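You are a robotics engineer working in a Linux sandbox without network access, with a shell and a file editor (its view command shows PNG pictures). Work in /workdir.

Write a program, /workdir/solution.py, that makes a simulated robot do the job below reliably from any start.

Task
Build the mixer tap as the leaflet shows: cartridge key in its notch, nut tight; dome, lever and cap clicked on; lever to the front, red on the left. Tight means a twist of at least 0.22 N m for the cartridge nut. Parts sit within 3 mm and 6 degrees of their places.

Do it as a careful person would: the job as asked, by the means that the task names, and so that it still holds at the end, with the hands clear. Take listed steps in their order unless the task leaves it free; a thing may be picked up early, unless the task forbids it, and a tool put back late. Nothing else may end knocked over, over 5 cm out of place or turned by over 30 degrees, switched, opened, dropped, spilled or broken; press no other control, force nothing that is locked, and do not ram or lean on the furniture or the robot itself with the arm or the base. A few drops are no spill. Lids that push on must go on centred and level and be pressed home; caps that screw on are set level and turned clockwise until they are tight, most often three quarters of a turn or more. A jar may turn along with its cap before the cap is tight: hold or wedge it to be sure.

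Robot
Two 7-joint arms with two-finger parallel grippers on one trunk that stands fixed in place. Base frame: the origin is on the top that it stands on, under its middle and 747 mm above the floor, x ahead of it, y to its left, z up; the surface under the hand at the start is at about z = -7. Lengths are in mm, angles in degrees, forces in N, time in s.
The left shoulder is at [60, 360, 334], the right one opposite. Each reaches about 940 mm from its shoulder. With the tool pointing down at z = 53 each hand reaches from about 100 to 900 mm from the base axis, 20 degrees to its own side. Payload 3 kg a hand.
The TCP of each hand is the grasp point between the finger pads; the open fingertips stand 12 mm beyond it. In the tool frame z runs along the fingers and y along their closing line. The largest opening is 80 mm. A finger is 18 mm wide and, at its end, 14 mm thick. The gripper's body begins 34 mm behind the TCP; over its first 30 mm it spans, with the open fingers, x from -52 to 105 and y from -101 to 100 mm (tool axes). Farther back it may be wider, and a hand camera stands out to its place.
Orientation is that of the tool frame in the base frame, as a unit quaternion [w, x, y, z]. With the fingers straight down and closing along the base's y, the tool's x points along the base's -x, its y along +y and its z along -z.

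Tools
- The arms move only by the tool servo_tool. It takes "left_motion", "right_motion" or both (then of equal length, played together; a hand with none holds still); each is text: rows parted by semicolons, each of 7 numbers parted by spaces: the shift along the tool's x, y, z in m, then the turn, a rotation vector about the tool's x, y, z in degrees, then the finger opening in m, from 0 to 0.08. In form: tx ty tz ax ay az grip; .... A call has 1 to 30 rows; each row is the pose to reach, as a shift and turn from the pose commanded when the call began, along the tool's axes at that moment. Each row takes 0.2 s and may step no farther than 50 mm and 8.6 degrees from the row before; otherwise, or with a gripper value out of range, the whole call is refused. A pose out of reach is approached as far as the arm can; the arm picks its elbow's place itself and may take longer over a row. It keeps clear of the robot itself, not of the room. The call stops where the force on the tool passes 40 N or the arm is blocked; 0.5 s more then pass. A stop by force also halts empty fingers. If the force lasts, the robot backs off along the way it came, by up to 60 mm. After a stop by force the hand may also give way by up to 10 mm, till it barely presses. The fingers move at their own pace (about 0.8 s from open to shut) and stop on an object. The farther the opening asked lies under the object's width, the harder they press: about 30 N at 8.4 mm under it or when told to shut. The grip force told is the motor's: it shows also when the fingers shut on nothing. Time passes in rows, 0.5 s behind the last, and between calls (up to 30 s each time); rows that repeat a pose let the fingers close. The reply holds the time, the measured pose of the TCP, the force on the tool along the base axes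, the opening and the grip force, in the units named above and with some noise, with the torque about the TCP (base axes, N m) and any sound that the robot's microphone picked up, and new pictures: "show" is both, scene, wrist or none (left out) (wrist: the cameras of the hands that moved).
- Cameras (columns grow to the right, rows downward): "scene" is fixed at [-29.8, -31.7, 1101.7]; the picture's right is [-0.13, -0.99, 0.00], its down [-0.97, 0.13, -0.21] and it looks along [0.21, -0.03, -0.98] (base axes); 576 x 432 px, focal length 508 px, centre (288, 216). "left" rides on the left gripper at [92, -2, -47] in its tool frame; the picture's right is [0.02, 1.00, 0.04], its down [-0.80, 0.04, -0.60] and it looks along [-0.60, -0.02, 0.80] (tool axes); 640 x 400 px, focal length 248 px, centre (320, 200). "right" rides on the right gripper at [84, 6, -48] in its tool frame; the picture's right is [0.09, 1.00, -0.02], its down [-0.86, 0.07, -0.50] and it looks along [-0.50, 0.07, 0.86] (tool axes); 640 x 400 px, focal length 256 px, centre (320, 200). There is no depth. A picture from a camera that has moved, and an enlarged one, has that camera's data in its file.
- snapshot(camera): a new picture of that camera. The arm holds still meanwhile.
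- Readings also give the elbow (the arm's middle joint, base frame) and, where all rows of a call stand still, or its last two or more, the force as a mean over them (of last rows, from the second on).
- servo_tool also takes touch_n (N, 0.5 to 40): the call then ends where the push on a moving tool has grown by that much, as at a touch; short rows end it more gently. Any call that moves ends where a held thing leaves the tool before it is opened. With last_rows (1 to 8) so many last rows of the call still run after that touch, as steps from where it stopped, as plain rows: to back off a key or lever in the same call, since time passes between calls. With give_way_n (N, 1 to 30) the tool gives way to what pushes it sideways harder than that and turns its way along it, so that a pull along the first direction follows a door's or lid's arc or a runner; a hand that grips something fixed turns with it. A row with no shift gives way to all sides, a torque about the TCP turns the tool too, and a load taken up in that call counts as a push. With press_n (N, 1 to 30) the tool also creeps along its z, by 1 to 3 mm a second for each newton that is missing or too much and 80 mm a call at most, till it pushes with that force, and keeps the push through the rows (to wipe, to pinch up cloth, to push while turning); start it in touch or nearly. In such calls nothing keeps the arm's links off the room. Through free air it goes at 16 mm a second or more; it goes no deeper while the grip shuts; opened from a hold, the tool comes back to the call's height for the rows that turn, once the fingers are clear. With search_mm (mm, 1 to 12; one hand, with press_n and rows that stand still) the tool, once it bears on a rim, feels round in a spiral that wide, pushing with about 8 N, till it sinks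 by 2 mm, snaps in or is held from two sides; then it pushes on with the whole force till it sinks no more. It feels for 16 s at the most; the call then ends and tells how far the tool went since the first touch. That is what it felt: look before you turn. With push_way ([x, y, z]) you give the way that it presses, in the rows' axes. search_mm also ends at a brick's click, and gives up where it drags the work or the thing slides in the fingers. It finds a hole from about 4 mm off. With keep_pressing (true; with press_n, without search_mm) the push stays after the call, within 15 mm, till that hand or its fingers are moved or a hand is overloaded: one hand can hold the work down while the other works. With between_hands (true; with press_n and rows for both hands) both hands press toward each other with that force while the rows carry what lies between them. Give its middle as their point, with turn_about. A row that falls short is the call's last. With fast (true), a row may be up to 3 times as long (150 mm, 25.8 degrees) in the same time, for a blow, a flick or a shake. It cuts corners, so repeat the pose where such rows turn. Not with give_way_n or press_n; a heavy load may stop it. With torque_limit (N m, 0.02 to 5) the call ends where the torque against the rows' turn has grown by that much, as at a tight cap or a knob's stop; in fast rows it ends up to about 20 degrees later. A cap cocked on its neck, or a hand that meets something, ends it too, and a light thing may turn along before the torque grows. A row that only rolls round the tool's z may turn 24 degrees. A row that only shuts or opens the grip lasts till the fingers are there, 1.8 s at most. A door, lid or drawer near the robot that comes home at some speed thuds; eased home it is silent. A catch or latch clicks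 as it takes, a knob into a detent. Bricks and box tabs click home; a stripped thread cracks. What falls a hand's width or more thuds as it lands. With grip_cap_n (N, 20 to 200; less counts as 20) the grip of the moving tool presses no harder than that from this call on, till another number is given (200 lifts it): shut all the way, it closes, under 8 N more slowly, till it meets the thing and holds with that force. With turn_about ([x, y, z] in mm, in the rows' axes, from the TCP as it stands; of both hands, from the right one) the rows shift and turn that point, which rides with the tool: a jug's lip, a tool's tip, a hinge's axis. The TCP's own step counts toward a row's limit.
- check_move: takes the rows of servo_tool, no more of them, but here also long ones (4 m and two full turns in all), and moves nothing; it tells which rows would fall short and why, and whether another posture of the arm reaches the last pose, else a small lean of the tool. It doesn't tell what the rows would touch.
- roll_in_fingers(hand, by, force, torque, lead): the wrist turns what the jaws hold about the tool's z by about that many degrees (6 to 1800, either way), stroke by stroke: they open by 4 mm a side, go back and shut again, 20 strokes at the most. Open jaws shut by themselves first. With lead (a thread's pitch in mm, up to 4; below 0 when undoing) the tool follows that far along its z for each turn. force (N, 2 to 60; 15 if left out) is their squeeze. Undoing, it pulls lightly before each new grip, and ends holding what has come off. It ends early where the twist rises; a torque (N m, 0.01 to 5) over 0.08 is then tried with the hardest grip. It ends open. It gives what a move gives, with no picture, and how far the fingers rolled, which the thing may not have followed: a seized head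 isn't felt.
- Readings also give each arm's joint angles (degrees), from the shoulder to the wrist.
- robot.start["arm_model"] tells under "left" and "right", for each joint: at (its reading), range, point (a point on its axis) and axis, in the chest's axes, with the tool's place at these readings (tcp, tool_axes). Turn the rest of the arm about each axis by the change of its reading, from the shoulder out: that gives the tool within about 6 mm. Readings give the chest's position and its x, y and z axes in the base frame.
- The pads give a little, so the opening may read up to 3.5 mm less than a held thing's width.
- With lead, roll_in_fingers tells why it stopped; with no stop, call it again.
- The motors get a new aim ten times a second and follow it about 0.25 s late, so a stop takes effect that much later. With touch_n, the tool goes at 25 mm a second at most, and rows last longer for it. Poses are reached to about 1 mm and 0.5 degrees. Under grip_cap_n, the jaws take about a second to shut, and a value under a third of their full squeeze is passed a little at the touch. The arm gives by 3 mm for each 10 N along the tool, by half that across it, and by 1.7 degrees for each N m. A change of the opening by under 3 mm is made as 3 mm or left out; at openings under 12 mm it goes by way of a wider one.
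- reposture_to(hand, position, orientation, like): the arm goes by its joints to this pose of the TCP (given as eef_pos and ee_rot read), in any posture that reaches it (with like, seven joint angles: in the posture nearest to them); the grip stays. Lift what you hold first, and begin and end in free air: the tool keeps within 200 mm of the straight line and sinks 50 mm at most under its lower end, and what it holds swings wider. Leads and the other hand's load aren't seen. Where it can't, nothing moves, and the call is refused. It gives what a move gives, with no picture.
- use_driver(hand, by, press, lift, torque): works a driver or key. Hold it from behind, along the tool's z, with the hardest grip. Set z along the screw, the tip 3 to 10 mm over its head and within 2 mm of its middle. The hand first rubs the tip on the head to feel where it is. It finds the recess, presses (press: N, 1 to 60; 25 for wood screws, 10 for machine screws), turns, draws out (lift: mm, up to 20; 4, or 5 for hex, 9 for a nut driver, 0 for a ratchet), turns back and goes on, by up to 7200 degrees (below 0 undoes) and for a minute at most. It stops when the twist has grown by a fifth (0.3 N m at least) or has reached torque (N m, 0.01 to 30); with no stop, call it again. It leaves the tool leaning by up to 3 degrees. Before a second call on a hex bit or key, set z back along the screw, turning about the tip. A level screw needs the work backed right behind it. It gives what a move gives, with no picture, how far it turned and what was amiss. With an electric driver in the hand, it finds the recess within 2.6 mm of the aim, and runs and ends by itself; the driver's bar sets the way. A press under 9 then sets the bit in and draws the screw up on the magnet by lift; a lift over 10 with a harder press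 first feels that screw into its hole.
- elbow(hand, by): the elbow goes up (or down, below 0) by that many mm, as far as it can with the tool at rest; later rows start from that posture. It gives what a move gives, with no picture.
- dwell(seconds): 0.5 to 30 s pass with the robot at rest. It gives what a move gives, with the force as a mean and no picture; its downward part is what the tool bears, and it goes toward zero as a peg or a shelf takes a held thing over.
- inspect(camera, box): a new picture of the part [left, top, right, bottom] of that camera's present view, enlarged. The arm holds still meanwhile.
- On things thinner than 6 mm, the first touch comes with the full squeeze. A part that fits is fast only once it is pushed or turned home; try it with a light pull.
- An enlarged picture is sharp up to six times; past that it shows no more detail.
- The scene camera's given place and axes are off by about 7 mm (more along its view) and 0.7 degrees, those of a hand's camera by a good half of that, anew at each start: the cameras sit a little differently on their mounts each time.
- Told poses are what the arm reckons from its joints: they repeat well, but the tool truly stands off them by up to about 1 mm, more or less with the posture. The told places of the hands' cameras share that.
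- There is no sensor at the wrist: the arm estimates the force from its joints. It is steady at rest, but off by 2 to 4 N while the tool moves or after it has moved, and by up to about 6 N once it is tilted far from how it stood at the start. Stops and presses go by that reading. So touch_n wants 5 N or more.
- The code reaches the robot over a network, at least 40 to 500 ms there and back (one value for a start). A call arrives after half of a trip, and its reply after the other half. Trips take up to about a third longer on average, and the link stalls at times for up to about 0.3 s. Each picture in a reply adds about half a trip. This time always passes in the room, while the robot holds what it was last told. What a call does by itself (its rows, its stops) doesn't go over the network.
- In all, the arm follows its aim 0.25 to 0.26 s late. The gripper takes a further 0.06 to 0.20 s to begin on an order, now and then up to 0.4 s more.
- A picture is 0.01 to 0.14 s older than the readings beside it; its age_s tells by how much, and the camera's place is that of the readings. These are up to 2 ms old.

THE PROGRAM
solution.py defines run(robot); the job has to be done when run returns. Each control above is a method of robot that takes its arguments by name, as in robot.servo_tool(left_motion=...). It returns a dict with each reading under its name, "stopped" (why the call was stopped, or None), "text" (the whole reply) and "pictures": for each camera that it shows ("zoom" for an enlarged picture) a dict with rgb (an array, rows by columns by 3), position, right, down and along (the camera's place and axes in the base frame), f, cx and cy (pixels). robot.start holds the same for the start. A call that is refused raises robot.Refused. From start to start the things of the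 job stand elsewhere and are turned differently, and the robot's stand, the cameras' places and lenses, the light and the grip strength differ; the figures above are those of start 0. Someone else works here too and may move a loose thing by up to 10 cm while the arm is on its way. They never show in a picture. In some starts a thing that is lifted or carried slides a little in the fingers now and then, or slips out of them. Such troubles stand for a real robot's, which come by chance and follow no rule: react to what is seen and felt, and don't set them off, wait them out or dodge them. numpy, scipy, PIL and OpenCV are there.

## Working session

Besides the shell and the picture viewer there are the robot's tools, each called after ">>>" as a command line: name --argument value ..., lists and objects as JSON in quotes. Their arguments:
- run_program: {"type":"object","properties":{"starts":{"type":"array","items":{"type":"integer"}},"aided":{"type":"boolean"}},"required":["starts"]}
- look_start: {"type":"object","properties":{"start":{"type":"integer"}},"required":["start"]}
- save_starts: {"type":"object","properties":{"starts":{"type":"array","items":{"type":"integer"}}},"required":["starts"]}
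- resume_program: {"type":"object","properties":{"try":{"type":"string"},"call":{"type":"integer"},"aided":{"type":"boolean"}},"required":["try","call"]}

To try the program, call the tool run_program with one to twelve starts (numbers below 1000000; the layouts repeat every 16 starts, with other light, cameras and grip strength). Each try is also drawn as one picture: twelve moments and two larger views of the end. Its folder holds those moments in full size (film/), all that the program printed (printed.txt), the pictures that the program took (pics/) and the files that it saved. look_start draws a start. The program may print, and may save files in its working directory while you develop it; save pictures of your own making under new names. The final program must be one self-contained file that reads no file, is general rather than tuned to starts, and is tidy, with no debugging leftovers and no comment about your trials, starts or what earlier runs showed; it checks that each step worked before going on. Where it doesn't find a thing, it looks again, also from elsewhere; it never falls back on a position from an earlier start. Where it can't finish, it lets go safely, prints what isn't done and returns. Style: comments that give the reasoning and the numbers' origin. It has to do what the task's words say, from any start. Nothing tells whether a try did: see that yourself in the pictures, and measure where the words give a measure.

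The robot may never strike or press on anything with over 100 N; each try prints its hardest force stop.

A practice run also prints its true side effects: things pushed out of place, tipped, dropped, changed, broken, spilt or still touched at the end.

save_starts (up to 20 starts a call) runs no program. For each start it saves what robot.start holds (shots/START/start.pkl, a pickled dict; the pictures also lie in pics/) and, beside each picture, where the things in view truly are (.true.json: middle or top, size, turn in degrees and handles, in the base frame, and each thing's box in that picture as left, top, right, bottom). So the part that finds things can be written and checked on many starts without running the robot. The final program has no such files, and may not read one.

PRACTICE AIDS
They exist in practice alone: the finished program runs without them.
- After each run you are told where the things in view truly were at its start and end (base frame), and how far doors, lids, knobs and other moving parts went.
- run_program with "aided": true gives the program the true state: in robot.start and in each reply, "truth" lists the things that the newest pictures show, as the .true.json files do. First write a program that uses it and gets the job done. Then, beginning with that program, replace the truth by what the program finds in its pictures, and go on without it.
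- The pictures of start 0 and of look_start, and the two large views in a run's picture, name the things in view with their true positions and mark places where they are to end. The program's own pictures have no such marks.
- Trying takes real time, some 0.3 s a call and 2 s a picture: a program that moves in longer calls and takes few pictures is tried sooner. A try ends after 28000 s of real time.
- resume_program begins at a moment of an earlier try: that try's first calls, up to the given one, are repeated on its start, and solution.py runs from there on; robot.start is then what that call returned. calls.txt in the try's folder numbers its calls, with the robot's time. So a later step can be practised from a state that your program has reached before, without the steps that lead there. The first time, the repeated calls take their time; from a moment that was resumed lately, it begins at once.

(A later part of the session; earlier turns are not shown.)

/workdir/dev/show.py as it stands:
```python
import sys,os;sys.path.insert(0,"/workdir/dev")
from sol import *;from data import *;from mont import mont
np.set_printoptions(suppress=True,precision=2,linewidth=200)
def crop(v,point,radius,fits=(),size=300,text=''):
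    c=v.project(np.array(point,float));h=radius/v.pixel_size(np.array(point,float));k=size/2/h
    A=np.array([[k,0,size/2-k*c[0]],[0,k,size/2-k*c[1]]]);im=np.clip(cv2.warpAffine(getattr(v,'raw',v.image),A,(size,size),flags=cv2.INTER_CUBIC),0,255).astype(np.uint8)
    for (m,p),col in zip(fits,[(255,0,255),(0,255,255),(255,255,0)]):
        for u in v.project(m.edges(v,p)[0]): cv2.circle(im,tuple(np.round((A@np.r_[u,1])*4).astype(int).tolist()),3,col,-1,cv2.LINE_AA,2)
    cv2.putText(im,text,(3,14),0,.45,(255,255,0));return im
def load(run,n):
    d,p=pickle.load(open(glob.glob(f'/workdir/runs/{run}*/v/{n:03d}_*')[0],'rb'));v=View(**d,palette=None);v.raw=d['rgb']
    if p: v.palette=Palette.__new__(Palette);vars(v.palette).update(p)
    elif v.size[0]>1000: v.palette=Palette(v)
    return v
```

>>> run_program --starts '[190,191,192,193,194,195,196,197,198,199,200,201]'

```text
start 190: the program ran to its end; ended at 1083 s after 642 calls; force stops 0; side effects: none; picture: runs/062_start190/film.png
truly, at the start (base frame, mm): glide ring middle [247.0, 326.0, 18.0], turned 119.0 degrees; swivel spout middle [405.0, 203.0, 22.0], turned 19.0 degrees; glide ring middle [253.0, 259.0, 19.0], turned -88.0 degrees; mixer cartridge middle [157.0, -159.0, 30.0], turned -28.0 degrees; heat stop ring middle [255.0, 196.0, 20.0], turned 0.0 degrees; cartridge nut middle [244.0, 40.0, 7.0], turned 9.0 degrees; dome cover middle [366.0, -323.0, 11.0], turned 79.0 degrees; mixer lever middle [441.0, -130.0, 14.0], turned 152.0 degrees; red and blue index cap middle [281.0, -281.0, 4.0], turned -91.0 degrees; leaflet middle [615.0, 7.0, 130.0], turned -77.0 degrees; pipe clips carton middle [703.0, -409.0, 34.0], turned -21.0 degrees; tap grease carton middle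 [628.0, 506.0, 17.0], turned -79.0 degrees; tap parts board middle [295.0, 261.0, 14.0], turned -88.0 degrees
truly, at the end (base frame, mm): glide ring middle [365.0, 7.0, 80.0], turned 123.0 degrees; swivel spout middle [312.0, 2.0, 70.0], turned -85.0 degrees; glide ring middle [365.0, 7.0, 38.0], turned -110.0 degrees; mixer cartridge middle [366.0, 7.0, 95.0], turned -85.0 degrees; heat stop ring middle [365.0, 7.0, 105.0], turned -24.0 degrees; cartridge nut middle [365.0, 8.0, 92.0], turned 145.0 degrees; dome cover middle [365.0, 8.0, 97.0], turned 99.0 degrees; mixer lever middle [332.0, 4.0, 129.0], turned -84.0 degrees; red and blue index cap middle [365.0, 7.0, 141.0], turned -84.0 degrees
The tap is built.

start 191: the program ran to its end; ended at 1280 s after 898 calls; force stops 1, the hardest at 40 N; side effects: none; picture: runs/062_start191/film.png
truly, at the start (base frame, mm): glide ring middle [226.0, 396.0, 19.0], turned -83.0 degrees; swivel spout middle [12.0, 168.0, 20.0], turned -95.0 degrees; glide ring middle [240.0, 322.0, 19.0], turned 93.0 degrees; mixer cartridge middle [243.0, -86.0, 29.0], turned -166.0 degrees; heat stop ring middle [253.0, 255.0, 20.0], turned -155.0 degrees; cartridge nut middle [49.0, -140.0, 6.0], turned 115.0 degrees; dome cover middle [106.0, 11.0, 11.0], turned 63.0 degrees; mixer lever middle [335.0, 146.0, 13.0], turned 154.0 degrees; red and blue index cap middle [177.0, -198.0, 3.0], turned -65.0 degrees; leaflet middle [536.0, 149.0, 129.0], turned -75.0 degrees; tap parts board middle [283.0, 333.0, 14.0], turned -79.0 degrees
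truly, at the end (base frame, mm): glide ring middle [245.0, 78.0, 78.0], turned -84.0 degrees; swivel spout middle [194.0, 68.0, 69.0], turned -79.0 degrees; glide ring middle [246.0, 78.0, 37.0], turned 90.0 degrees; mixer cartridge middle [247.0, 79.0, 93.0], turned -78.0 degrees; heat stop ring middle [246.0, 78.0, 103.0], turned -161.0 degrees; dome cover middle [246.0, 78.0, 96.0], turned 114.0 degrees; mixer lever middle [214.0, 71.0, 127.0], turned -77.0 degrees; red and blue index cap middle [246.0, 78.0, 138.0], turned -80.0 degrees
Trying again: the lever does not sit well in the fingers
The tap is built.

start 192: the program ran to its end; ended at 1496 s after 1049 calls; force stops 0; side effects: none; picture: runs/062_start192/film.png
truly, at the start (base frame, mm): glide ring middle [143.0, 162.0, 14.0], turned 75.0 degrees; swivel spout middle [254.0, -89.0, 15.0], turned 94.0 degrees; glide ring middle [133.0, 87.0, 14.0], turned 57.0 degrees; mixer cartridge middle [397.0, -410.0, 23.0], turned 81.0 degrees; heat stop ring middle [122.0, 15.0, 15.0], turned 27.0 degrees; cartridge nut middle [88.0, -243.0, 1.0], turned 18.0 degrees; dome cover middle [400.0, -118.0, 6.0], turned -6.0 degrees; red and blue index cap middle [223.0, -201.0, -1.0], turned 89.0 degrees; leaflet middle [543.0, -262.0, 125.0], turned -90.0 degrees; tap grease carton middle [610.0, 271.0, 12.0], turned -104.0 degrees
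truly, at the end (base frame, mm): glide ring middle [283.0, -183.0, 70.0], turned 74.0 degrees; swivel spout middle [233.0, -183.0, 62.0], turned -90.0 degrees; glide ring middle [283.0, -182.0, 31.0], turned 20.0 degrees; dome cover middle [283.0, -182.0, 87.0], turned -19.0 degrees; mixer lever middle [252.0, -182.0, 117.0], turned -90.0 degrees; red and blue index cap middle [429.0, -105.0, 1.0], turned -156.0 degrees
Trying again: the right hand was held up (out of reach)
Trying again: the left hand was held up (stopped in row 8 (left hand): the held thing left the tool)
Trying again: the left hand was held up (stopped in row 8 (left hand): the held thing left the tool)
Trying again: no hand gets at the red and blue cap
Trying again: no hand gets at the red and blue cap
Trying again: no hand gets at the red and blue cap
Trying again: no hand gets at the red and blue cap
Trying again: no hand gets at the red and blue cap
Trying again: no hand gets at the red and blue cap
Trying again: no hand gets at the red and blue cap
Trying again: no hand gets at the red and blue cap
Trying again: no hand gets at the red and blue cap
Trying again: no hand gets at the red and blue cap
Trying again: no hand gets at the red and blue cap
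Giving up: no hand gets at the red and blue cap
Not done: red and blue cap

start 193: the program ran to its end; ended at 845 s after 510 calls; force stops 0; side effects: none; picture: runs/062_start193/film.png
truly, at the start (base frame, mm): glide ring middle [209.0, 197.0, 17.0], turned 118.0 degrees; swivel spout middle [233.0, -141.0, 19.0], turned 42.0 degrees; glide ring middle [257.0, 147.0, 17.0], turned 146.0 degrees; mixer cartridge middle [477.0, -407.0, 27.0], turned -20.0 degrees; heat stop ring middle [308.0, 96.0, 18.0], turned 13.0 degrees; cartridge nut middle [381.0, -442.0, 5.0], turned -75.0 degrees; dome cover middle [440.0, -151.0, 10.0], turned -160.0 degrees; mixer lever middle [475.0, -337.0, 13.0], turned -122.0 degrees; red and blue index cap middle [291.0, -222.0, 3.0], turned 74.0 degrees; leaflet middle [642.0, -59.0, 129.0], turned -77.0 degrees; tap grease carton middle [553.0, 464.0, 16.0], turned -68.0 degrees; tap parts board middle [289.0, 177.0, 12.0], turned -45.0 degrees
truly, at the end (base frame, mm): glide ring middle [350.0, -121.0, 76.0], turned 88.0 degrees; swivel spout middle [301.0, -132.0, 66.0], turned -77.0 degrees; glide ring middle [351.0, -121.0, 35.0], turned 113.0 degrees; heat stop ring middle [350.0, -121.0, 100.0], turned -4.0 degrees; dome cover middle [350.0, -121.0, 92.0], turned -142.0 degrees; mixer lever middle [320.0, -128.0, 123.0], turned -77.0 degrees; red and blue index cap middle [351.0, -121.0, 134.0], turned -77.0 degrees
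The tap is built.

start 194: the program ran to its end; ended at 921 s after 639 calls; force stops 0; side effects: none; picture: runs/062_start194/film.png
truly, at the start (base frame, mm): glide ring middle [144.0, 197.0, 12.0], turned 117.0 degrees; swivel spout middle [380.0, 102.0, 14.0], turned 28.0 degrees; glide ring middle [168.0, 128.0, 12.0], turned 119.0 degrees; mixer cartridge middle [198.0, -442.0, 22.0], turned 63.0 degrees; heat stop ring middle [190.0, 58.0, 13.0], turned 44.0 degrees; cartridge nut middle [269.0, -197.0, 0.0], turned -160.0 degrees; dome cover middle [443.0, -161.0, 5.0], turned 159.0 degrees; mixer lever middle [387.0, -352.0, 8.0], turned 52.0 degrees; red and blue index cap middle [278.0, -61.0, -2.0], turned 20.0 degrees; leaflet middle [624.0, 17.0, 124.0], turned -83.0 degrees
truly, at the end (base frame, mm): glide ring middle [334.0, -50.0, 71.0], turned 76.0 degrees; swivel spout middle [283.0, -53.0, 61.0], turned -87.0 degrees; glide ring middle [335.0, -50.0, 30.0], turned 92.0 degrees; mixer cartridge middle [336.0, -49.0, 85.0], turned -87.0 degrees; heat stop ring middle [335.0, -49.0, 95.0], turned 63.0 degrees; cartridge nut middle [335.0, -50.0, 82.0], turned -104.0 degrees; dome cover middle [335.0, -50.0, 87.0], turned 167.0 degrees; mixer lever middle [303.0, -52.0, 118.0], turned -86.0 degrees; red and blue index cap middle [335.0, -49.0, 129.0], turned -87.0 degrees
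The tap is built.

start 195: the program ran to its end; ended at 1333 s after 713 calls; force stops 0; side effects: none; picture: runs/062_start195/film.png
truly, at the start (base frame, mm): glide ring middle [110.0, 145.0, 18.0], turned -100.0 degrees; swivel spout middle [100.0, -92.0, 21.0], turned 95.0 degrees; glide ring middle [120.0, 79.0, 18.0], turned 116.0 degrees; mixer cartridge middle [460.0, -168.0, 30.0], turned -54.0 degrees; heat stop ring middle [129.0, 15.0, 19.0], turned -119.0 degrees; cartridge nut middle [443.0, -284.0, 7.0], turned 60.0 degrees; dome cover middle [108.0, -209.0, 12.0], turned -155.0 degrees; mixer lever middle [299.0, -371.0, 15.0], turned -78.0 degrees; red and blue index cap middle [386.0, -356.0, 5.0], turned -128.0 degrees; leaflet middle [608.0, -85.0, 131.0], turned -81.0 degrees; pipe clips carton middle [677.0, -570.0, 35.0], turned -108.0 degrees
truly, at the end (base frame, mm): glide ring middle [336.0, -150.0, 80.0], turned -146.0 degrees; swivel spout middle [283.0, -158.0, 71.0], turned -82.0 degrees; glide ring middle [336.0, -151.0, 39.0], turned -78.0 degrees; mixer cartridge middle [338.0, -150.0, 95.0], turned -82.0 degrees; heat stop ring middle [336.0, -151.0, 106.0], turned -110.0 degrees; dome cover middle [336.0, -150.0, 98.0], turned -134.0 degrees; mixer lever middle [304.0, -155.0, 130.0], turned -81.0 degrees; red and blue index cap middle [336.0, -150.0, 141.0], turned -82.0 degrees
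Trying again: the right hand was held up (stopped in row 6 (right hand): the held thing left the tool)
Trying again: the right hand was held up (stopped in row 1 (right hand): the held thing left the tool)
Trying again: the lever is not where it was seen
The tap is built.

start 196: the program ran to its end; ended at 886 s after 658 calls; force stops 0; side effects: none; picture: runs/062_start196/film.png
truly, at the start (base frame, mm): glide ring middle [254.0, 324.0, 19.0], turned 95.0 degrees; swivel spout middle [189.0, 147.0, 22.0], turned 10.0 degrees; glide ring middle [264.0, 256.0, 19.0], turned 96.0 degrees; mixer cartridge middle [208.0, -196.0, 30.0], turned 70.0 degrees; heat stop ring middle [275.0, 192.0, 20.0], turned 99.0 degrees; cartridge nut middle [273.0, -11.0, 8.0], turned -143.0 degrees; dome cover middle [382.0, -224.0, 13.0], turned -60.0 degrees; mixer lever middle [323.0, -89.0, 16.0], turned -7.0 degrees; red and blue index cap middle [250.0, 54.0, 6.0], turned -109.0 degrees; leaflet middle [636.0, 32.0, 132.0], turned -68.0 degrees; tap parts board middle [312.0, 265.0, 15.0], turned -81.0 degrees; tap grease carton middle [571.0, 615.0, 20.0], turned -129.0 degrees; pipe clips carton middle [743.0, -315.0, 34.0], turned -93.0 degrees
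truly, at the end (base frame, mm): glide ring middle [361.0, 57.0, 78.0], turned 75.0 degrees; swivel spout middle [311.0, 48.0, 69.0], turned -81.0 degrees; glide ring middle [361.0, 57.0, 38.0], turned 76.0 degrees; mixer cartridge middle [363.0, 56.0, 92.0], turned -81.0 degrees; heat stop ring middle [361.0, 56.0, 102.0], turned 78.0 degrees; cartridge nut middle [361.0, 56.0, 90.0], turned -4.0 degrees; dome cover middle [361.0, 56.0, 95.0], turned -34.0 degrees; mixer lever middle [331.0, 51.0, 125.0], turned -80.0 degrees; red and blue index cap middle [361.0, 56.0, 136.0], turned -81.0 degrees
The tap is built.

start 197: the program ran to its end; ended at 1022 s after 798 calls; force stops 0; side effects: none; picture: runs/062_start197/film.png
truly, at the start (base frame, mm): glide ring middle [249.0, 262.0, 13.0], turned 73.0 degrees; swivel spout middle [369.0, 202.0, 21.0], turned 127.0 degrees; glide ring middle [242.0, 192.0, 13.0], turned 82.0 degrees; mixer cartridge middle [524.0, -239.0, 25.0], turned 79.0 degrees; heat stop ring middle [237.0, 117.0, 14.0], turned 86.0 degrees; cartridge nut middle [216.0, -193.0, 2.0], turned 78.0 degrees; dome cover middle [257.0, -375.0, 7.0], turned 96.0 degrees; mixer lever middle [441.0, -6.0, 10.0], turned -81.0 degrees; red and blue index cap middle [482.0, -129.0, -1.0], turned 64.0 degrees; leaflet middle [617.0, 25.0, 126.0], turned -83.0 degrees; tap parts board middle [284.0, 186.0, 9.0], turned -94.0 degrees; tap grease carton middle [595.0, 450.0, 13.0], turned -90.0 degrees; pipe clips carton middle [731.0, -581.0, 28.0], turned -38.0 degrees
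truly, at the end (base frame, mm): glide ring middle [366.0, -103.0, 75.0], turned 38.0 degrees; swivel spout middle [314.0, -112.0, 65.0], turned -81.0 degrees; glide ring middle [367.0, -103.0, 33.0], turned 46.0 degrees; mixer cartridge middle [368.0, -102.0, 89.0], turned -80.0 degrees; heat stop ring middle [367.0, -103.0, 100.0], turned 50.0 degrees; cartridge nut middle [366.0, -103.0, 87.0], turned -139.0 degrees; dome cover middle [366.0, -103.0, 92.0], turned 116.0 degrees; mixer lever middle [335.0, -108.0, 124.0], turned -81.0 degrees; red and blue index cap middle [367.0, -102.0, 135.0], turned -81.0 degrees
Trying again: the left hand was held up (stopped in row 4 (left hand): the held thing left the tool)
Trying again: the dome is not between the fingers
The tap is built.

start 198: the program ran to its end; ended at 1036 s after 673 calls; force stops 0; side effects: none; picture: runs/062_start198/film.png
truly, at the start (base frame, mm): glide ring middle [348.0, 361.0, 20.0], turned 101.0 degrees; swivel spout middle [239.0, 124.0, 20.0], turned 86.0 degrees; glide ring middle [351.0, 294.0, 20.0], turned 92.0 degrees; mixer cartridge middle [197.0, 40.0, 28.0], turned -177.0 degrees; heat stop ring middle [352.0, 228.0, 21.0], turned 40.0 degrees; cartridge nut middle [236.0, 4.0, 6.0], turned -56.0 degrees; dome cover middle [146.0, -37.0, 11.0], turned 85.0 degrees; mixer lever middle [285.0, -236.0, 14.0], turned 18.0 degrees; red and blue index cap middle [268.0, -334.0, 4.0], turned -133.0 degrees; leaflet middle [549.0, -107.0, 130.0], turned -101.0 degrees; tap parts board middle [393.0, 295.0, 15.0], turned -89.0 degrees; tap grease carton middle [735.0, 533.0, 19.0], turned -158.0 degrees
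truly, at the end (base frame, mm): glide ring middle [336.0, 16.0, 76.0], turned 80.0 degrees; swivel spout middle [285.0, 21.0, 67.0], turned -95.0 degrees; glide ring middle [336.0, 16.0, 36.0], turned 85.0 degrees; mixer cartridge middle [338.0, 16.0, 91.0], turned -95.0 degrees; heat stop ring middle [337.0, 17.0, 100.0], turned 35.0 degrees; cartridge nut middle [336.0, 16.0, 88.0], turned 129.0 degrees; dome cover middle [336.0, 16.0, 93.0], turned 71.0 degrees; mixer lever middle [305.0, 19.0, 124.0], turned -96.0 degrees; red and blue index cap middle [337.0, 16.0, 135.0], turned -96.0 degrees
Trying again: the left hand was held up (stopped in row 3 (left hand): the force on the tool changed by as much as was asked)
Trying again: the fingers met something on their way to the red and blue cap
Trying again: the left hand was held up (stopped in row 3 (left hand): the force on the tool changed by as much as was asked)
The tap is built.

start 199: the program ran to its end; ended at 886 s after 640 calls; force stops 0; side effects: none; picture: runs/062_start199/film.png
truly, at the start (base frame, mm): glide ring middle [257.0, 355.0, 16.0], turned -76.0 degrees; swivel spout middle [442.0, 228.0, 18.0], turned -23.0 degrees; glide ring middle [273.0, 284.0, 16.0], turned -84.0 degrees; mixer cartridge middle [116.0, 13.0, 26.0], turned -77.0 degrees; heat stop ring middle [292.0, 216.0, 17.0], turned -76.0 degrees; cartridge nut middle [428.0, -11.0, 3.0], turned 63.0 degrees; dome cover middle [370.0, -434.0, 8.0], turned -116.0 degrees; mixer lever middle [187.0, -68.0, 11.0], turned 165.0 degrees; red and blue index cap middle [222.0, -253.0, 1.0], turned -120.0 degrees; leaflet middle [622.0, -27.0, 127.0], turned -89.0 degrees; tap grease carton middle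 [707.0, 555.0, 13.0], turned -136.0 degrees; tap parts board middle [320.0, 297.0, 11.0], turned -76.0 degrees
truly, at the end (base frame, mm): glide ring middle [339.0, 26.0, 76.0], turned -89.0 degrees; swivel spout middle [285.0, 27.0, 67.0], turned -90.0 degrees; glide ring middle [339.0, 26.0, 35.0], turned -102.0 degrees; mixer cartridge middle [340.0, 27.0, 91.0], turned -89.0 degrees; heat stop ring middle [339.0, 27.0, 101.0], turned -91.0 degrees; cartridge nut middle [339.0, 26.0, 89.0], turned -113.0 degrees; dome cover middle [339.0, 26.0, 94.0], turned -40.0 degrees; mixer lever middle [306.0, 28.0, 126.0], turned -92.0 degrees; red and blue index cap middle [339.0, 27.0, 137.0], turned -91.0 degrees
The tap is built.

start 200: the program ran to its end; ended at 828 s after 507 calls; force stops 0; side effects: none; picture: runs/062_start200/film.png
truly, at the start (base frame, mm): glide ring middle [277.0, 305.0, 11.0], turned -110.0 degrees; swivel spout middle [415.0, 115.0, 13.0], turned 163.0 degrees; glide ring middle [265.0, 234.0, 11.0], turned 87.0 degrees; mixer cartridge middle [351.0, -321.0, 21.0], turned 169.0 degrees; heat stop ring middle [253.0, 166.0, 12.0], turned -78.0 degrees; cartridge nut middle [309.0, -192.0, -1.0], turned 68.0 degrees; dome cover middle [164.0, -44.0, 4.0], turned -72.0 degrees; mixer lever middle [174.0, 41.0, 6.0], turned -83.0 degrees; red and blue index cap middle [365.0, -264.0, -4.0], turned -53.0 degrees; leaflet middle [602.0, 80.0, 123.0], turned -79.0 degrees; tap parts board middle [313.0, 226.0, 6.0], turned -100.0 degrees; tap grease carton middle [623.0, 437.0, 11.0], turned -86.0 degrees; pipe clips carton middle [662.0, -443.0, 25.0], turned -107.0 degrees
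truly, at the end (base frame, mm): glide ring middle [330.0, -40.0, 70.0], turned -132.0 degrees; swivel spout middle [278.0, -45.0, 61.0], turned -83.0 degrees; glide ring middle [331.0, -40.0, 30.0], turned 66.0 degrees; mixer cartridge middle [332.0, -39.0, 85.0], turned -84.0 degrees; heat stop ring middle [331.0, -40.0, 95.0], turned -103.0 degrees; cartridge nut middle [330.0, -40.0, 82.0], turned 146.0 degrees; dome cover middle [330.0, -40.0, 87.0], turned -90.0 degrees; mixer lever middle [299.0, -44.0, 118.0], turned -83.0 degrees; red and blue index cap middle [331.0, -40.0, 130.0], turned -84.0 degrees
The tap is built.

start 201: the program ran to its end; ended at 1313 s after 668 calls; force stops 0; side effects: none; picture: runs/062_start201/film.png
truly, at the start (base frame, mm): glide ring middle [311.0, 337.0, 17.0], turned -74.0 degrees; swivel spout middle [405.0, 185.0, 24.0], turned -34.0 degrees; glide ring middle [311.0, 271.0, 17.0], turned -110.0 degrees; mixer cartridge middle [235.0, 119.0, 28.0], turned 119.0 degrees; heat stop ring middle [311.0, 208.0, 18.0], turned -77.0 degrees; cartridge nut middle [339.0, -212.0, 5.0], turned 29.0 degrees; dome cover middle [150.0, 51.0, 10.0], turned 44.0 degrees; mixer lever middle [255.0, -197.0, 13.0], turned -167.0 degrees; red and blue index cap middle [157.0, -239.0, 3.0], turned 32.0 degrees; leaflet middle [602.0, -3.0, 129.0], turned -97.0 degrees; tap parts board middle [355.0, 271.0, 12.0], turned -90.0 degrees
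truly, at the end (base frame, mm): glide ring middle [323.0, 22.0, 77.0], turned -97.0 degrees; swivel spout middle [271.0, 28.0, 68.0], turned -97.0 degrees; glide ring middle [323.0, 22.0, 36.0], turned -118.0 degrees; mixer cartridge middle [324.0, 22.0, 92.0], turned -98.0 degrees; heat stop ring middle [323.0, 22.0, 102.0], turned -84.0 degrees; cartridge nut middle [323.0, 22.0, 89.0], turned -125.0 degrees; dome cover middle [323.0, 22.0, 94.0], turned 34.0 degrees; mixer lever middle [291.0, 26.0, 125.0], turned -96.0 degrees; red and blue index cap middle [323.0, 22.0, 137.0], turned -97.0 degrees
Trying again: the red and blue cap does not sit on the tap as it should
The tap is built.
```

```bash
cd /workdir; ls runs/062_start192 runs/062_start192/pics | head -20; ls runs/062_start192/pics | wc -l; grep -n "left the tool\|reach" runs/062_start192/calls.txt | grep -v check_move | cut -c1-220 | head; tail -5 runs/062_start192/calls.txt | cut -c1-200; cat dev/rec.py; cat dev/st.py
```

```text
runs/062_start192:
calls.txt
film
film.png
pics
printed.txt
solution.py

runs/062_start192/pics:
000_left.json
000_left.png
000_right.json
000_right.png
000_scene.json
000_scene.png
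016_zoom.json
016_zoom.png
017_zoom.json
017_zoom.png
020_zoom.json
404
1045 1487.3 s servo_tool
1046 1489.4 s servo_tool
1047 1491.6 s servo_tool
1048 1494.6 s servo_tool
1049 1495.4 s servo_tool
import pickle,os,sys
np.set_printoptions(suppress=True,precision=2,linewidth=200)
def log(*a):
    with open('log.txt','a') as f: print(*a,file=f)
def P(p): return '[%.1f %.1f %.1f|y%.1f l%.1f]'%(*p[:3,3],heading(p[:3,0]) if p[2,2]>0 else wrap(hand_yaw(p)),min(lean(p),180-lean(p)))
_n=[0];_view_of=Arm.view_of
def view_of(self,picture,rgb=None,factor=1):
    v=_view_of(self,picture,rgb,factor);_n[0]+=1;v.n=_n[0];os.makedirs('v',exist_ok=True)
    raw=np.clip(picture['rgb'] if rgb is None else rgb,0,255).astype(np.uint8)
    who=sys._getframe(2).f_code.co_name
    pickle.dump((dict(rgb=raw,focal=v.focal,centre=v.centre+.5,camera=v.camera,tool=v.tool,opening=v.opening),self.palette and vars(self.palette)),open(f'v/{v.n:03d}_{self.side}_{who}.pkl','wb'))
    log('   view',v.n,who);return v
Arm.view_of=view_of
class Spy:
    def __init__(s,r): s.r=r;s.start=r.start;s.Refused=r.Refused;s.n=0
    def __getattr__(s,name):
        def call(**k):
            s.n+=1;r=getattr(s.r,name)(**k)
            if name not in('inspect','snapshot'):
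                side=k.get('hand') or ('left' if 'left_motion' in k else 'right');rows=k.get(side+'_motion','').count(';')+1
                extra=' | '.join(l for l in r['text'].split('\n') if l and 'joints allow' not in l and not l.startswith(('left_','right_','chest','time')))
                st=''
                if side+'_eef_pos' in r: st='%s w%.1f F%s T%s q%s'%(r[side+'_eef_pos'],r[side+'_gripper_width'],np.round(r[side+'_wrist_force']).astype(int).tolist(),np.round(r[side+'_wrist_torque'],2).tolist(),np.round(r[side+'_joint angles']).astype(int).tolist())
                log(' #%d'%s.n,name.replace('servo_tool','s'),side[0],rows,{a:b for a,b in k.items() if 'motion' not in a} or '',st.replace(', ',','),extra[:400])
            return r
        return call

def dump(job,name):
    T=lambda t:t and (t.kind,t.pose,t.roll)
    st={k:vars(job)[k] for k in('table','scale','ground','fast','stale')}
    arms=[{k:(vars(v) if k=='palette' else v) for k,v in vars(a).items() if k not in('robot','reply')} for a in job.arms]
    pickle.dump((st,arms,[job.rims.get(a) for a in job.arms],[T(t) for t in job.loose],[T(t) for t in job.fitted],T(job.body),T(job.base),job.arms[0].robot.n),open(f'state_{name}.pkl','wb'))
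    log('STATE',name,'call',job.arms[0].robot.n)
def undump(robot,run,name):
    import glob
    st,arms,rims,loose,fitted,body,base,n=pickle.load(open(glob.glob(f'/workdir/runs/{run}*/state_{name}.pkl')[0],'rb'))
    job=Job.__new__(Job);vars(job).update(st,arms=[],mistaken=[],sought=[],suspect=set(),lookouts=itertools.cycle(LOOKOUTS[1:]+LOOKOUTS[:1]),held=None,refused=[],unlucky=[],chosen=None,to_do=STEPS[len(fitted):])
    if robot: robot=Spy(robot);robot.n=n;job.troubles=(Trouble,robot.Refused);r=robot.dwell(seconds=.5)
    for d in arms:
        a=Arm.__new__(Arm);vars(a).update(d);a.robot=robot;a.load=[];a.hand=hand_points(a.mount);a.clicked=False;a.palette=Palette.__new__(Palette);vars(a.palette).update(d['palette']);job.arms.append(a)
        if robot:
            a.read(r)
            if apart(a.aim,a.pose)>2.5: a.forget_aim()
    T=lambda t:Thing(job.model(t[0]),t[1])
    job.rims=dict(zip(job.arms,rims));job.loose=[T(t) for t in loose];job.fitted=[T(t) for t in fitted];job.body=T(body);job.base=T(base);return job
def wrapm(cls,name):
    old=getattr(cls,name)
    def deco(f): setattr(cls,name,lambda self,*a,**k:f(lambda:old(self,*a,**k),self,*a,**k))
    return deco
_match=match;_sh=[]
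def match(*a,**k):
    r=_match(*a,**k);_sh.append(round(float(r[1]),2));_sh[:-6]=[];_fit[0]=r[0];return r
_fit=[None]
@wrapm(Bench,'survey')
def _(f,s,v,w,a=None):
    f()
    for t in s.loose: log('  FIND',t.kind,P(t.pose),t.roll or '')
@wrapm(Arm,'servo')
def _(f,s,*a,**k): r=f();log('      err',(s.pose-s.aim)[:3,3],rotation_vector(s.pose@inverse(s.aim)));return r
@wrapm(Bench,'measure_tap')
def _(f,s,a): f();log('TAP %.3f'%s.scale,s.rims[a].ravel(),P(s.body.pose),'back %.1f'%heading(s.base.pose[:3,0]),_sh[-1])
@wrapm(Bench,'locate')
def _(f,s,v,t): _sh.clear();p=t.pose;r=f();log('LOCATE',t.kind,'v%d'%v.n,P(p),'->',P(t.pose),max(_sh,default=0),r or 'LOST');return r
@wrapm(Bench,'easiest')
def _(f,s,w,what):
    n=len(s.refused)
    try: return f()
    finally:
        if len(s.refused)>n: log('REFUSED',what,len(s.refused)-n)
@wrapm(Job,'approach')
def _(f,s,st,th): p=f();log('PLAN',p.arm.side,round(p.cost),P(p.thing.pose@p.grip),'rel',P(p.grip),'ASIDE' if p.goal is None else '');return p
@wrapm(Job,'check_hold')
def _(f,s,p):
    g=p.grip
    try: return f()
    finally: d=inverse(p.arm.pose)@_fit[0]@g;log('HOLD',p.step.kind,'v%d'%_n[0],d[:3,3].round(1),rotation_vector(d).round(1),_sh[-1],'w',p.arm.width)
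def H(s): p=s.held;return 'H %.1f'%(((p.arm.pose@inverse(p.grip))[2,3]-s.body.pose[2,3])/s.scale)
@wrapm(Job,'lower')
def _(f,s,h,*a): r=f();p=s.held;log('LOWER',p.step.kind,r,(p.arm.pose-s.over_seat(h))[:3,3].round(1),H(s),'CLICK' if p.arm.clicked else '');return r
@wrapm(Job,'jiggle')
def _(f,s,size): p=s.held;log('JIGGLE',p.step.kind,size,H(s),(p.arm.pose-s.over_seat(0))[:2,3]);f()
@wrapm(Job,'gauge')
def _(f,s,st):
    _sh.clear();r=f();p=s.pending.pose;t=s.seated(st);log('GAUGE',t.kind,'v%d'%_n[0],r and '%s l%.1f y%.1f'%((p-t.pose)[:3,3].round(1),lean(p),wrap(heading(p[:3,0])-heading(t.pose[:3,0]))),*_sh);return r
for _name in ('press','screw'):
    @wrapm(Job,_name)
    def _(f,s,a,_name=_name): r=f();log(_name.upper(),r);return r
@wrapm(Job,'set_down')
def _(f,s): t=f();log('SETDOWN',t.kind,P(t.pose));return t
@wrapm(Job,'fit')
def _(f,s,step):
    k=9-len(s.to_do)
    if not os.path.exists(f'state_{k}.pkl'): dump(s,k)
    f()
@wrapm(Job,'make_room')
def _(f,s):
    if not os.path.exists('state_r.pkl'): dump(s,'r')
    f()
@wrapm(Job,'free_hands')
def _(f,s): log('TROUBLE',str(sys.exc_info()[1])[:200]);f()
_lying=lying;_ml=match_lying;_mls=[]
def match_lying(v,m,roll,*a): r=_ml(v,m,roll,*a);_mls.append('%d:%.2f'%(roll,r[1]));return r
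def lying(views,kind,scale,spot):
    r=_lying(views,kind,scale,spot);log('LYING',kind,[v.n for v in views],np.round(spot[:2]),*_mls);_mls.clear();return r
@wrapm(Job,'close_in')
def _(f,s,p,o):
    if s.held: log('OVER',p.arm.side,round(p.cost),'rel',P(p.grip),'giver',P(s.held.grip),_sh[-2:])
    f()
_Job_init=Job.__init__
Job.__init__=lambda s,robot:_Job_init(s,Spy(robot))

_print=print
def print(*a,**k):
    if 'file' in k or not str(a[0]).startswith('Trying'): _print(*a,**k)
@wrapm(Job,'centre')
def _(f,s,st): f();log('CENTRED',st.kind,s.chosen.arm.side,round(s.chosen.cost))
import sys;sys.path.insert(0,'/workdir/dev')
from show import *
def state(run,name):
    st,arms,rims,loose,fitted,body,base,n=pickle.load(open(glob.glob(f'/workdir/runs/{run}*/state_{name}.pkl')[0],'rb'))
    job=Job.__new__(Job);vars(job).update(st,arms=[],mistaken=[],sought=[],suspect=set(),held=None,refused=[],to_do=STEPS[len(fitted):])
    for d in arms:
        a=Arm.__new__(Arm);vars(a).update(d);a.load=[];a.hand=hand_points(a.mount);a.palette=Palette.__new__(Palette);vars(a.palette).update(d['palette']);job.arms.append(a)
    T=lambda t:Thing(job.model(t[0]),t[1])
    job.rims=dict(zip(job.arms,rims));job.loose=[T(t) for t in loose];job.fitted=[T(t) for t in fitted];job.body=T(body);job.base=T(base);return job
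```

View /workdir/runs/062_start192/film.png

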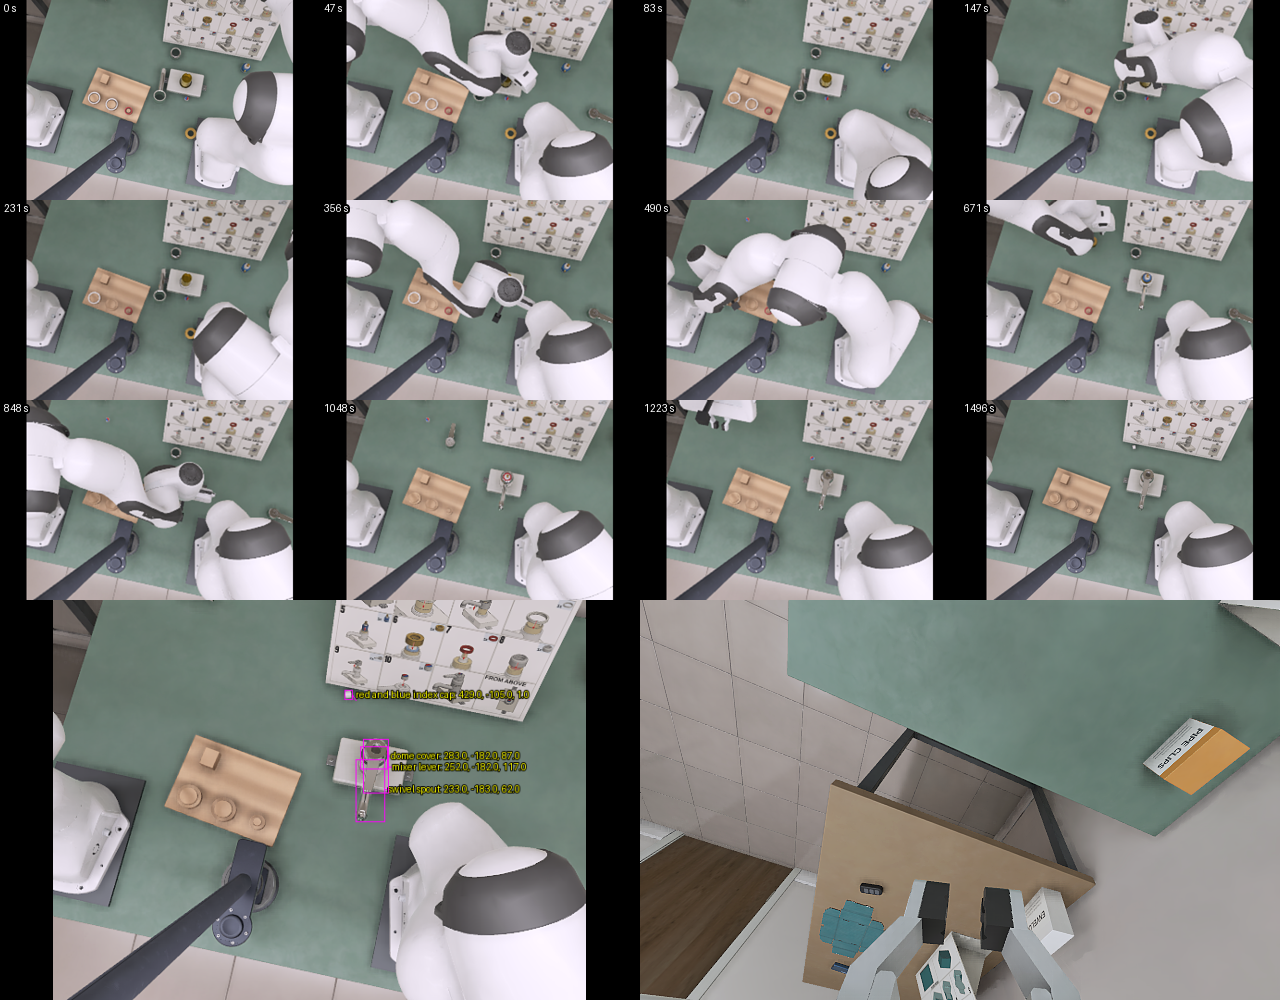

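```bash
cd /workdir && cat src/6_bench.py
```

```text
# --------------------------------------------------------------------------------------------
# The bench: what stands where, and how the hands get about on it
# --------------------------------------------------------------------------------------------

# How much a sighting counts. Plain metal circles are easily seen on other parts, too.
TRUST = dict(cartridge=2.0, stop=2.0, cap=2.0, ring=2.0, lever=1.7, spout=1.15, nut=1.0, dome=1.0)
LOOKOUTS = [(290, 170, 500), (330, 330, 480), (230, 150, 470)]  # the left camera's; used in turn
TWISTS = (-100, 0, 100)  # the wrist's turns from which the body is measured
REST_POSTURE = [-47, -31, -20, 137, -10, 72, 10]  # the elbow leans a little against the next swing
ROOM_COST = [np.inf, 70, 30, 12, 4, 0]  # by Terrain.room, in units of one degree of tilt
HEADROOM = 85.0  # over the top; no loose thing but the leaflet stands as high


def effort(arm, pose, fingers, terrain, lift):
    """How hard it is to get down to a pose from `lift` over it; infinite if it can't be done."""
    strain = max(arm.strain(raised(pose, z)) for z in (0, lift / 2, lift))
    if strain > 1.25:
        return np.inf
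    return (40 * strain ** 2 + 120 * ramp(strain, 0.95, 1.1)
            + ROOM_COST[terrain.room(pose, fingers, arm.hand)])


@dataclass
class Way:
    """One of the ways to do something: the poses that an arm has to get to, one after another."""
    cost: float
    arm: Arm
    poses: list

    @property
    def begun(self):
        return apart(self.arm.pose, self.poses[0]) < 16

    def resembles(self, other, within):
        return (self.arm is other.arm and len(self.poses) >= len(other.poses)
                and all(apart(a, b) < within for a, b in zip(self.poses, other.poses)))


class Bench:
    def __init__(self, robot):
        self.arms = [Arm(robot, 'left'), Arm(robot, 'right')]
        self.table, self.scale = -5.0, 0.98  # first guesses, until the body has been measured
        self.ground = np.maximum(robot_heights(), 300 * (COARSE.xy[..., 0] > 400))
        self.body = self.base = None
        self.loose, self.fitted = [], []
        self.suspect = set()  # the kinds of parts that may have fallen over
        self.mistaken = []  # sightings that a close look did not bear out
        self.sought = []    # where stray parts were taken to be; other spots get their turn, too
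        self.refused = []   # ways that an arm can't go
        self.unlucky = []   # ways that ended in trouble
        self.chosen = None  # the way last chosen
        self.rims = {}      # the middle of the body's rim as each arm reckons it, by TWISTS
        self.lookouts = itertools.cycle(LOOKOUTS)

    def model(self, kind, **options):
        return Model(kind, self.scale, **options)

    def things(self):
        return [thing for thing in (self.base, self.body, *self.loose, *self.fitted) if thing]

    def terrain(self, coreless=(), without=(), also=()):
        things = [thing for thing in (*self.things(), *also) if thing not in without]
        layers = [self.ground] + [thing.heights(thing not in coreless) for thing in things]
        return Terrain(layers, self.table - 3)  # fingertips may come right down to the top

    def top(self):
        """The z of the top of the tap as it stands."""
        return max(thing.top() for thing in (self.body, *self.fitted))

    def trued(self, arm, pose):
        """A pose at the tap, corrected for this arm's own small errors."""
        rim = [np.interp(arm.twist(pose), TWISTS, values) for values in self.rims[arm].T]
        return shift(*rim - self.body.pose[:3, 3]) @ pose

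    # ---- Getting about

    def routes(self, arm, target):
        """Ways to a spot over a target that keep hand and load well off everything, best first."""
        terrain = self.terrain()
        points = np.vstack([arm.hand, finger_points(max(arm.width, arm.opening)), *arm.load])
        routes = []
        for turning, front in itertools.product(((0, 1), (0.5, 1), (0, 0.5)), (420, 380, 330)):
            poses, needs = arm.arc(arm.aim, target, turning, front), []
            for pose in poses:
                at = apply(pose, points)
                lift = max(terrain.overlap(at, 15) + 15, self.table + HEADROOM - at[:, 2].min(), 0)
                while lift < 250 and arm.posture(raised(pose, lift))[1] < 12:
                    lift += 15  # a wrist that turns while it is straight may flip over
                needs.append(pose[2, 3] + lift)
            needs = maximum_filter1d(needs, 3)
            heights = np.minimum(np.maximum.accumulate(needs),
                                 np.maximum.accumulate(needs[::-1])[::-1])
            poses = [raised(pose, z - pose[2, 3]) for pose, z in zip(poses, heights)]
            strain = max(map(arm.strain, poses))
            routes.append((heights.mean() + 0.3 * len(poses) + 40 * strain ** 2, poses))
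        return [poses for _, poses in sorted(routes, key=lambda route: route[0])]

    def open_route(self, arm, poses):
        """A route to the first of some poses from which the arm gets on to the rest, or None."""
        onward = [pose for a, b in zip(poses, poses[1:]) for pose in arm.arc(a, b, spacing=5)[1:]]
        for route in self.routes(arm, poses[0])[:2 if onward else 6]:
            stride = len(route) // max(27 - len(onward), 4) + 1  # a call takes 30 rows
            if arm.reaches([*route[:-1:stride], route[-1], poses[0], *onward]):
                return route
        return None

    def easiest(self, ways, what):
        """The cheapest way that its arm says it can go."""
        def cost(way):
            return way.cost + 20 * sum(way.resembles(other, 25) for other in self.unlucky)

        for way in sorted((way for way in ways if way.cost < np.inf), key=cost):
            if any(way.resembles(other, 4) for other in self.refused):
                continue
            arm, self.chosen = way.arm, way
            for other in self.arms:
                if other is not arm:
                    self.park(other)
            if self.open_route(arm, way.poses):
                return way
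            # It may only be the arm's present posture that is in the way.
            if not (arm.load or way.begun) and self.park(arm) and self.open_route(arm, way.poses):
                return way
            self.refused.append(way)
        self.refused.clear()  # they get another chance at the next try
        raise Trouble(f'no hand gets at the {what}')

    def travel(self, arm, target):
        route = self.open_route(arm, [target])
        if not route:
            arm.untangle()
            route = self.open_route(arm, [target])
        if not route:
            raise Trouble(f'the {arm.side} hand finds no way')
        route = [route[0], *route]  # the arm cuts corners, so it waits a row once it has risen
        for stage in np.array_split(route, len(route) // 9 + 1):
            arm.move(*stage, pace=30)
            arm.centre_elbow()
        # Under the headroom the hand feels its way: something may have been put there meanwhile.
        safe = raised(target, max(self.table + HEADROOM + TIP - target[2, 3], 0))
        if apart(arm.aim, safe) > 0.01:
            arm.move(safe, pace=30)
        if apart(safe, target) > 0.01:
            arm.move(target, pace=5, touch_n=10)

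    def park(self, arm):
        """Takes an arm out of the way. Returns whether it had to move."""
        rest = shift(200, 735 * arm.sign, 400) @ turn(z=70 * arm.sign) @ DOWN
        if gap(arm.pose, rest) < 20:
            return False
        self.travel(arm, rest)
        if abs(arm.joints - REST_POSTURE).max() > 25:
            arm.take_posture(rest, REST_POSTURE)
        return True

    def freshen(self):
        """Gives an arm whose elbow has crept far round a new start."""
        for arm in self.arms:
            if abs(arm.joints[2]) > 50:
                self.park(arm)

    # ---- Looking about

    def go_aloft(self):
        """Brings both cameras high over the top, looking straight down."""
        x, y, z = next(self.lookouts)
        for arm in sorted(self.arms, key=lambda arm: arm.sign * arm.pose[1, 3]):
            if arm.pose[2, 3] < 370 or arm.sign * arm.pose[1, 3] < 100:
                self.travel(arm, shift(420, 300 * arm.sign, 400) @ DOWN)
        for arm in self.arms:
            arm.opening = NARROW
            tool = DOWN @ turn(y=35) @ shift(*-arm.mount[:3, 3])
            self.travel(arm, shift(x, y * arm.sign, z) @ tool)

    def overviews(self):
        views = [arm.overview() for arm in self.arms]
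        for arm, view in zip(self.arms, views):
            arm.palette = view.palette = Palette(view)
        return views

    def survey(self, views, wanted, next_kind=None):
        """Looks for the wanted kinds of parts, and maps all else that stands about. If the one
        needed next may have fallen over, it is also looked for upside down and on its side."""
        walls = wall_heights(views, self.table)
        allowed = (walls == 0) & (robot_heights() < 20)
        if not self.rims:
            self.find_tap(views, allowed)
        allowed &= distance_from(self.body.heights() > FREE) > 12
        found, wanted, self.loose = [], list(wanted), []
        for kind in dict.fromkeys(wanted):
            found += [(TRUST[kind] * merit, thing) for merit, thing in
                      sightings(views, self.model(kind), self.table, allowed & self.untried(kind))]
        for merit, thing in sorted(found, key=lambda sighting: -sighting[0]):
            share = 0.4 if merit > 0.7 else 0.8  # a part that has slipped may lie on another
            taken = any(
                gap(thing.pose, other.pose) < share * (thing.model.radius + other.model.radius)
                for other in self.loose)
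            if merit > 0.25 and thing.kind in wanted and not taken:
                wanted.remove(thing.kind)
                self.loose.append(thing)
        if next_kind in wanted or [thing.kind for thing in self.mistaken].count(next_kind) > 1:
            self.suspect.add(next_kind)
        if next_kind in self.suspect and SHAPES[next_kind].rests:
            self.seek(views, next_kind, allowed & self.untried(next_kind))
        self.ground = ground_heights(views, self.table, walls, under(self.things()))
        for thing in self.loose:  # a single view tells heights poorly
            if not thing.roll:
                floor = self.below(thing.pose[:3, 3])[2]
                thing.pose[2, 3] = max(thing.pose[2, 3], floor + thing.model.height)

    def below(self, point):
        """The spot of the top or the board under a point."""
        return np.r_[point[:2], self.table + BOARD * (self.ground[COARSE.index(point)] > FREE)]

    def untried(self, kind):
        """A spot is given up only once two close looks have failed on it."""
        return sum(COARSE.near(thing.core, 16) for thing in self.mistaken if thing.kind == kind) < 2

    def seek(self, views, kind, allowed):
        """Weighs a part's upright sighting against whatever else lies about unexplained."""
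        def best(spot):
            seeing = [view for view in views if view.shows(spot)] or views
            return lying(seeing, kind, self.scale, self.below(spot))

        sighted = [thing for thing in self.loose if thing.kind == kind]
        self.loose = [thing for thing in self.loose if thing.kind != kind]
        allowed = allowed & (distance_from(under(self.things())) > 5)
        found = [best(spot) for spot in stray_spots(views, self.model(kind), self.table, allowed)]
        for thing in sighted:  # it may lean on something, so it needn't fit well
            merit, other = best(thing.core[:3, 3])
            found.append((max(merit + 0.05, LYING),
                          other if other.roll and merit > LYING else thing))
        found = [(merit - 0.1 * sum(gap(thing.core, spot) < 25 for spot in self.sought), thing)
                 for merit, thing in found if merit >= LYING]
        if found:
            self.loose.append(max(found, key=lambda fit: fit[0])[1])
            self.sought.append(self.loose[-1].core)

    def find_tap(self, views, allowed):
        model, base = self.model('body'), self.model('base')
        merit, body = max(sightings(views, model, self.table, allowed),
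                          key=lambda sighting: sighting[0], default=(0, None))
        if merit < 0.15:
            raise Trouble("the tap's body is not in sight")
        foot = raised(body.pose, base.height - model.height)[:3, 3]
        guess, _ = best_turn(views, base, turned(shift(*foot), 90))
        guess, _ = refine(views, base, guess, (2, 2, 2, 0, 0, 5), (4, 3, 2))
        self.base, self.body = Thing(base, guess), body
        self.table = body.pose[2, 3] - model.height

    def rim_ways(self, arm, twist):
        """Ways to look at the body's rim. An arm that stands near it has to lean its hand."""
        middle = self.body.pose[:3, 3]
        terrain, fingers = self.terrain(), finger_points(WIDE)
        for tilt, height in itertools.product((0, -10, 10, -20, 20), range(45, 200, 15)):
            pose = (shift(*middle) @ turn(z=arm.bearing(middle)) @ shift(z=height) @ turn(y=tilt)
                    @ turn(z=arm.sign * (twist - 45)) @ DOWN)
            yield Way(2 * effort(arm, pose, fingers, terrain, 0) + abs(tilt) + height / 3,
                      arm, [pose])

    def measure_tap(self, arm):
        """The body's rim and notch as this arm reckons them, from three sides."""
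        views, arm.opening = [], WIDE
        for twist in TWISTS:
            self.travel(arm, *self.easiest(self.rim_ways(arm, twist), 'tap').poses)
            views.append(arm.look(raised(self.body.pose, -8)[:3, 3], 32))
        if not self.rims:
            self.scale = self.measure_scale(views)
        model = self.model('body', round_only=True)
        pose, share = match(views, model, [self.body.pose], (4, 4, 6), (5, 5, 5, 0, 0, 0))
        if share < 0.4:
            raise Trouble("the tap's rim does not show clearly")
        self.rims[arm] = np.array([refine([view], model, pose, (2, 2, 0, 0, 0, 0))[0][:3, 3]
                                   for view in views])
        model, base = self.model('body'), self.model('base')
        pose, _ = best_turn(views, model, turned(pose))
        self.body = Thing(model, refine(views, model, pose, (1, 1, 1, 0, 0, 10))[0])
        self.table = pose[2, 3] - model.height
        self.base = Thing(base, placed(self.base.pose, (*pose[:2, 3], self.table + base.height)))

    def measure_scale(self, views):
        def fit(scale, guess, span):
            model = Model('body', scale, round_only=True)
            return match(views, model, [guess], span, (5, 5, 5, 0, 0, 0), keep=1)

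        rough = {scale: fit(scale, self.body.pose, (4, 4, 6))
                 for scale in np.arange(0.9, 1.07, 0.015)}
        scale = max(rough, key=lambda scale: rough[scale][1])
        scales = scale + np.linspace(-0.024, 0.024, 17)
        shares = np.array([fit(other, rough[scale][0], (0, 0, 0))[1] for other in scales])
        return float(np.average(scales, weights=ramp(shares, shares.max() - 0.1, shares.max())))

    def measure_front(self, views):
        """The long edges of the base tell to a fifth of a degree how the tap is turned. The notch
        is only good for two degrees, so where it is about square to them, they stand in for it."""
        guesses = [self.base.pose @ turn(z=yaw) for yaw in np.linspace(-7, 7, 29)]
        fits = [match([view], self.base.model, guesses, (5, 5, 3), (3, 3, 3, 0, 0, 2), keep=6)
                for view in views]
        pose, share = max(fits, key=lambda fit: fit[1])
        if share < 0.6:
            raise Trouble("the tap's base does not show clearly")
        self.base.pose = placed(pose, self.base.pose[:3, 3])
        square = placed(pose, self.body.pose[:3, 3])
        if apart(square, self.body.pose) < 5:
            self.body.pose = square

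    def locate(self, view, thing):
        """Measures a loose part closely. Returns whether it was found."""
        upright = not thing.roll and self.locate_upright(view, thing)
        if thing.kind in self.suspect and thing.model.shape.rests and thing in self.loose:
            bar = match_lying(view, thing.model, 0, [thing.pose], 0)[1] if upright else 0
            merit, found = lying([view], thing.kind, self.scale, self.below(thing.core[:3, 3]))
            if merit > max(bar, LYING) and (found.roll or not upright):
                thing.model, thing.pose, thing.roll = found.model, found.pose, found.roll
                return thing.roll != 0 or self.locate_upright(view, thing)
        return upright

    def locate_upright(self, view, thing):
        screens = [Terrain([other.heights() for other in self.things() if other is not thing],
                           FREE)]
        model, core = (self.model(thing.kind, screens=screens, round_only=only)
                       for only in (False, True))

        def fit(middle, tilts, span, tilt=5):
            guesses = [middle @ turn(y=y) @ turn(x) for x in tilts for y in tilts]
            return match([view], core, guesses, span, (*span, tilt, tilt, 0), 1 + span[0] / 20, 8)

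        def fits():
            """The likelier places come first; one view can hardly tell a small part's height."""
            position, yaw = thing.pose[:3, 3], heading(thing.pose[:3, 0])
            if position[2] < self.table + model.height + 4 and thing.kind != 'spout':
                yield fit(posed((*position[:2], self.table + model.height), yaw),
                          [0], (8, 8, 0.5), 1)
            yield fit(thing.pose, (-4, 0, 4), (5, 5, 7))
            upright = posed(position, yaw, 10 * (thing.kind == 'spout'))
            yield fit(upright, [0], (16, 16, 22))
            yield fit(upright, range(-16, 17, 4), (5, 5, 7))

        pose, bar = None, SEEN
        for found, share in fits():
            if share > bar and found[2, 3] > self.table + model.height - 3:
                pose, bar = found, share + 0.08
            if bar > 0.78:
                break
        if pose is None:
            return False
        # Colour only settles doubtful cases, for chrome takes on that of its neighbours.
        if bar < 0.68 and (model.colour_fit(view, pose, model.shape.colours[:1]) or 0) < 0.33:
            return False
        if model.shape.marks:
            pose, _ = best_turn([view], model, turned(pose))
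            tilt = 2 if model.shape.limb else 0.5
            pose, _ = refine([view], model, pose, (0.5, 0.5, 0.5, tilt, tilt, 20))
        thing.pose = pose
        return True
```

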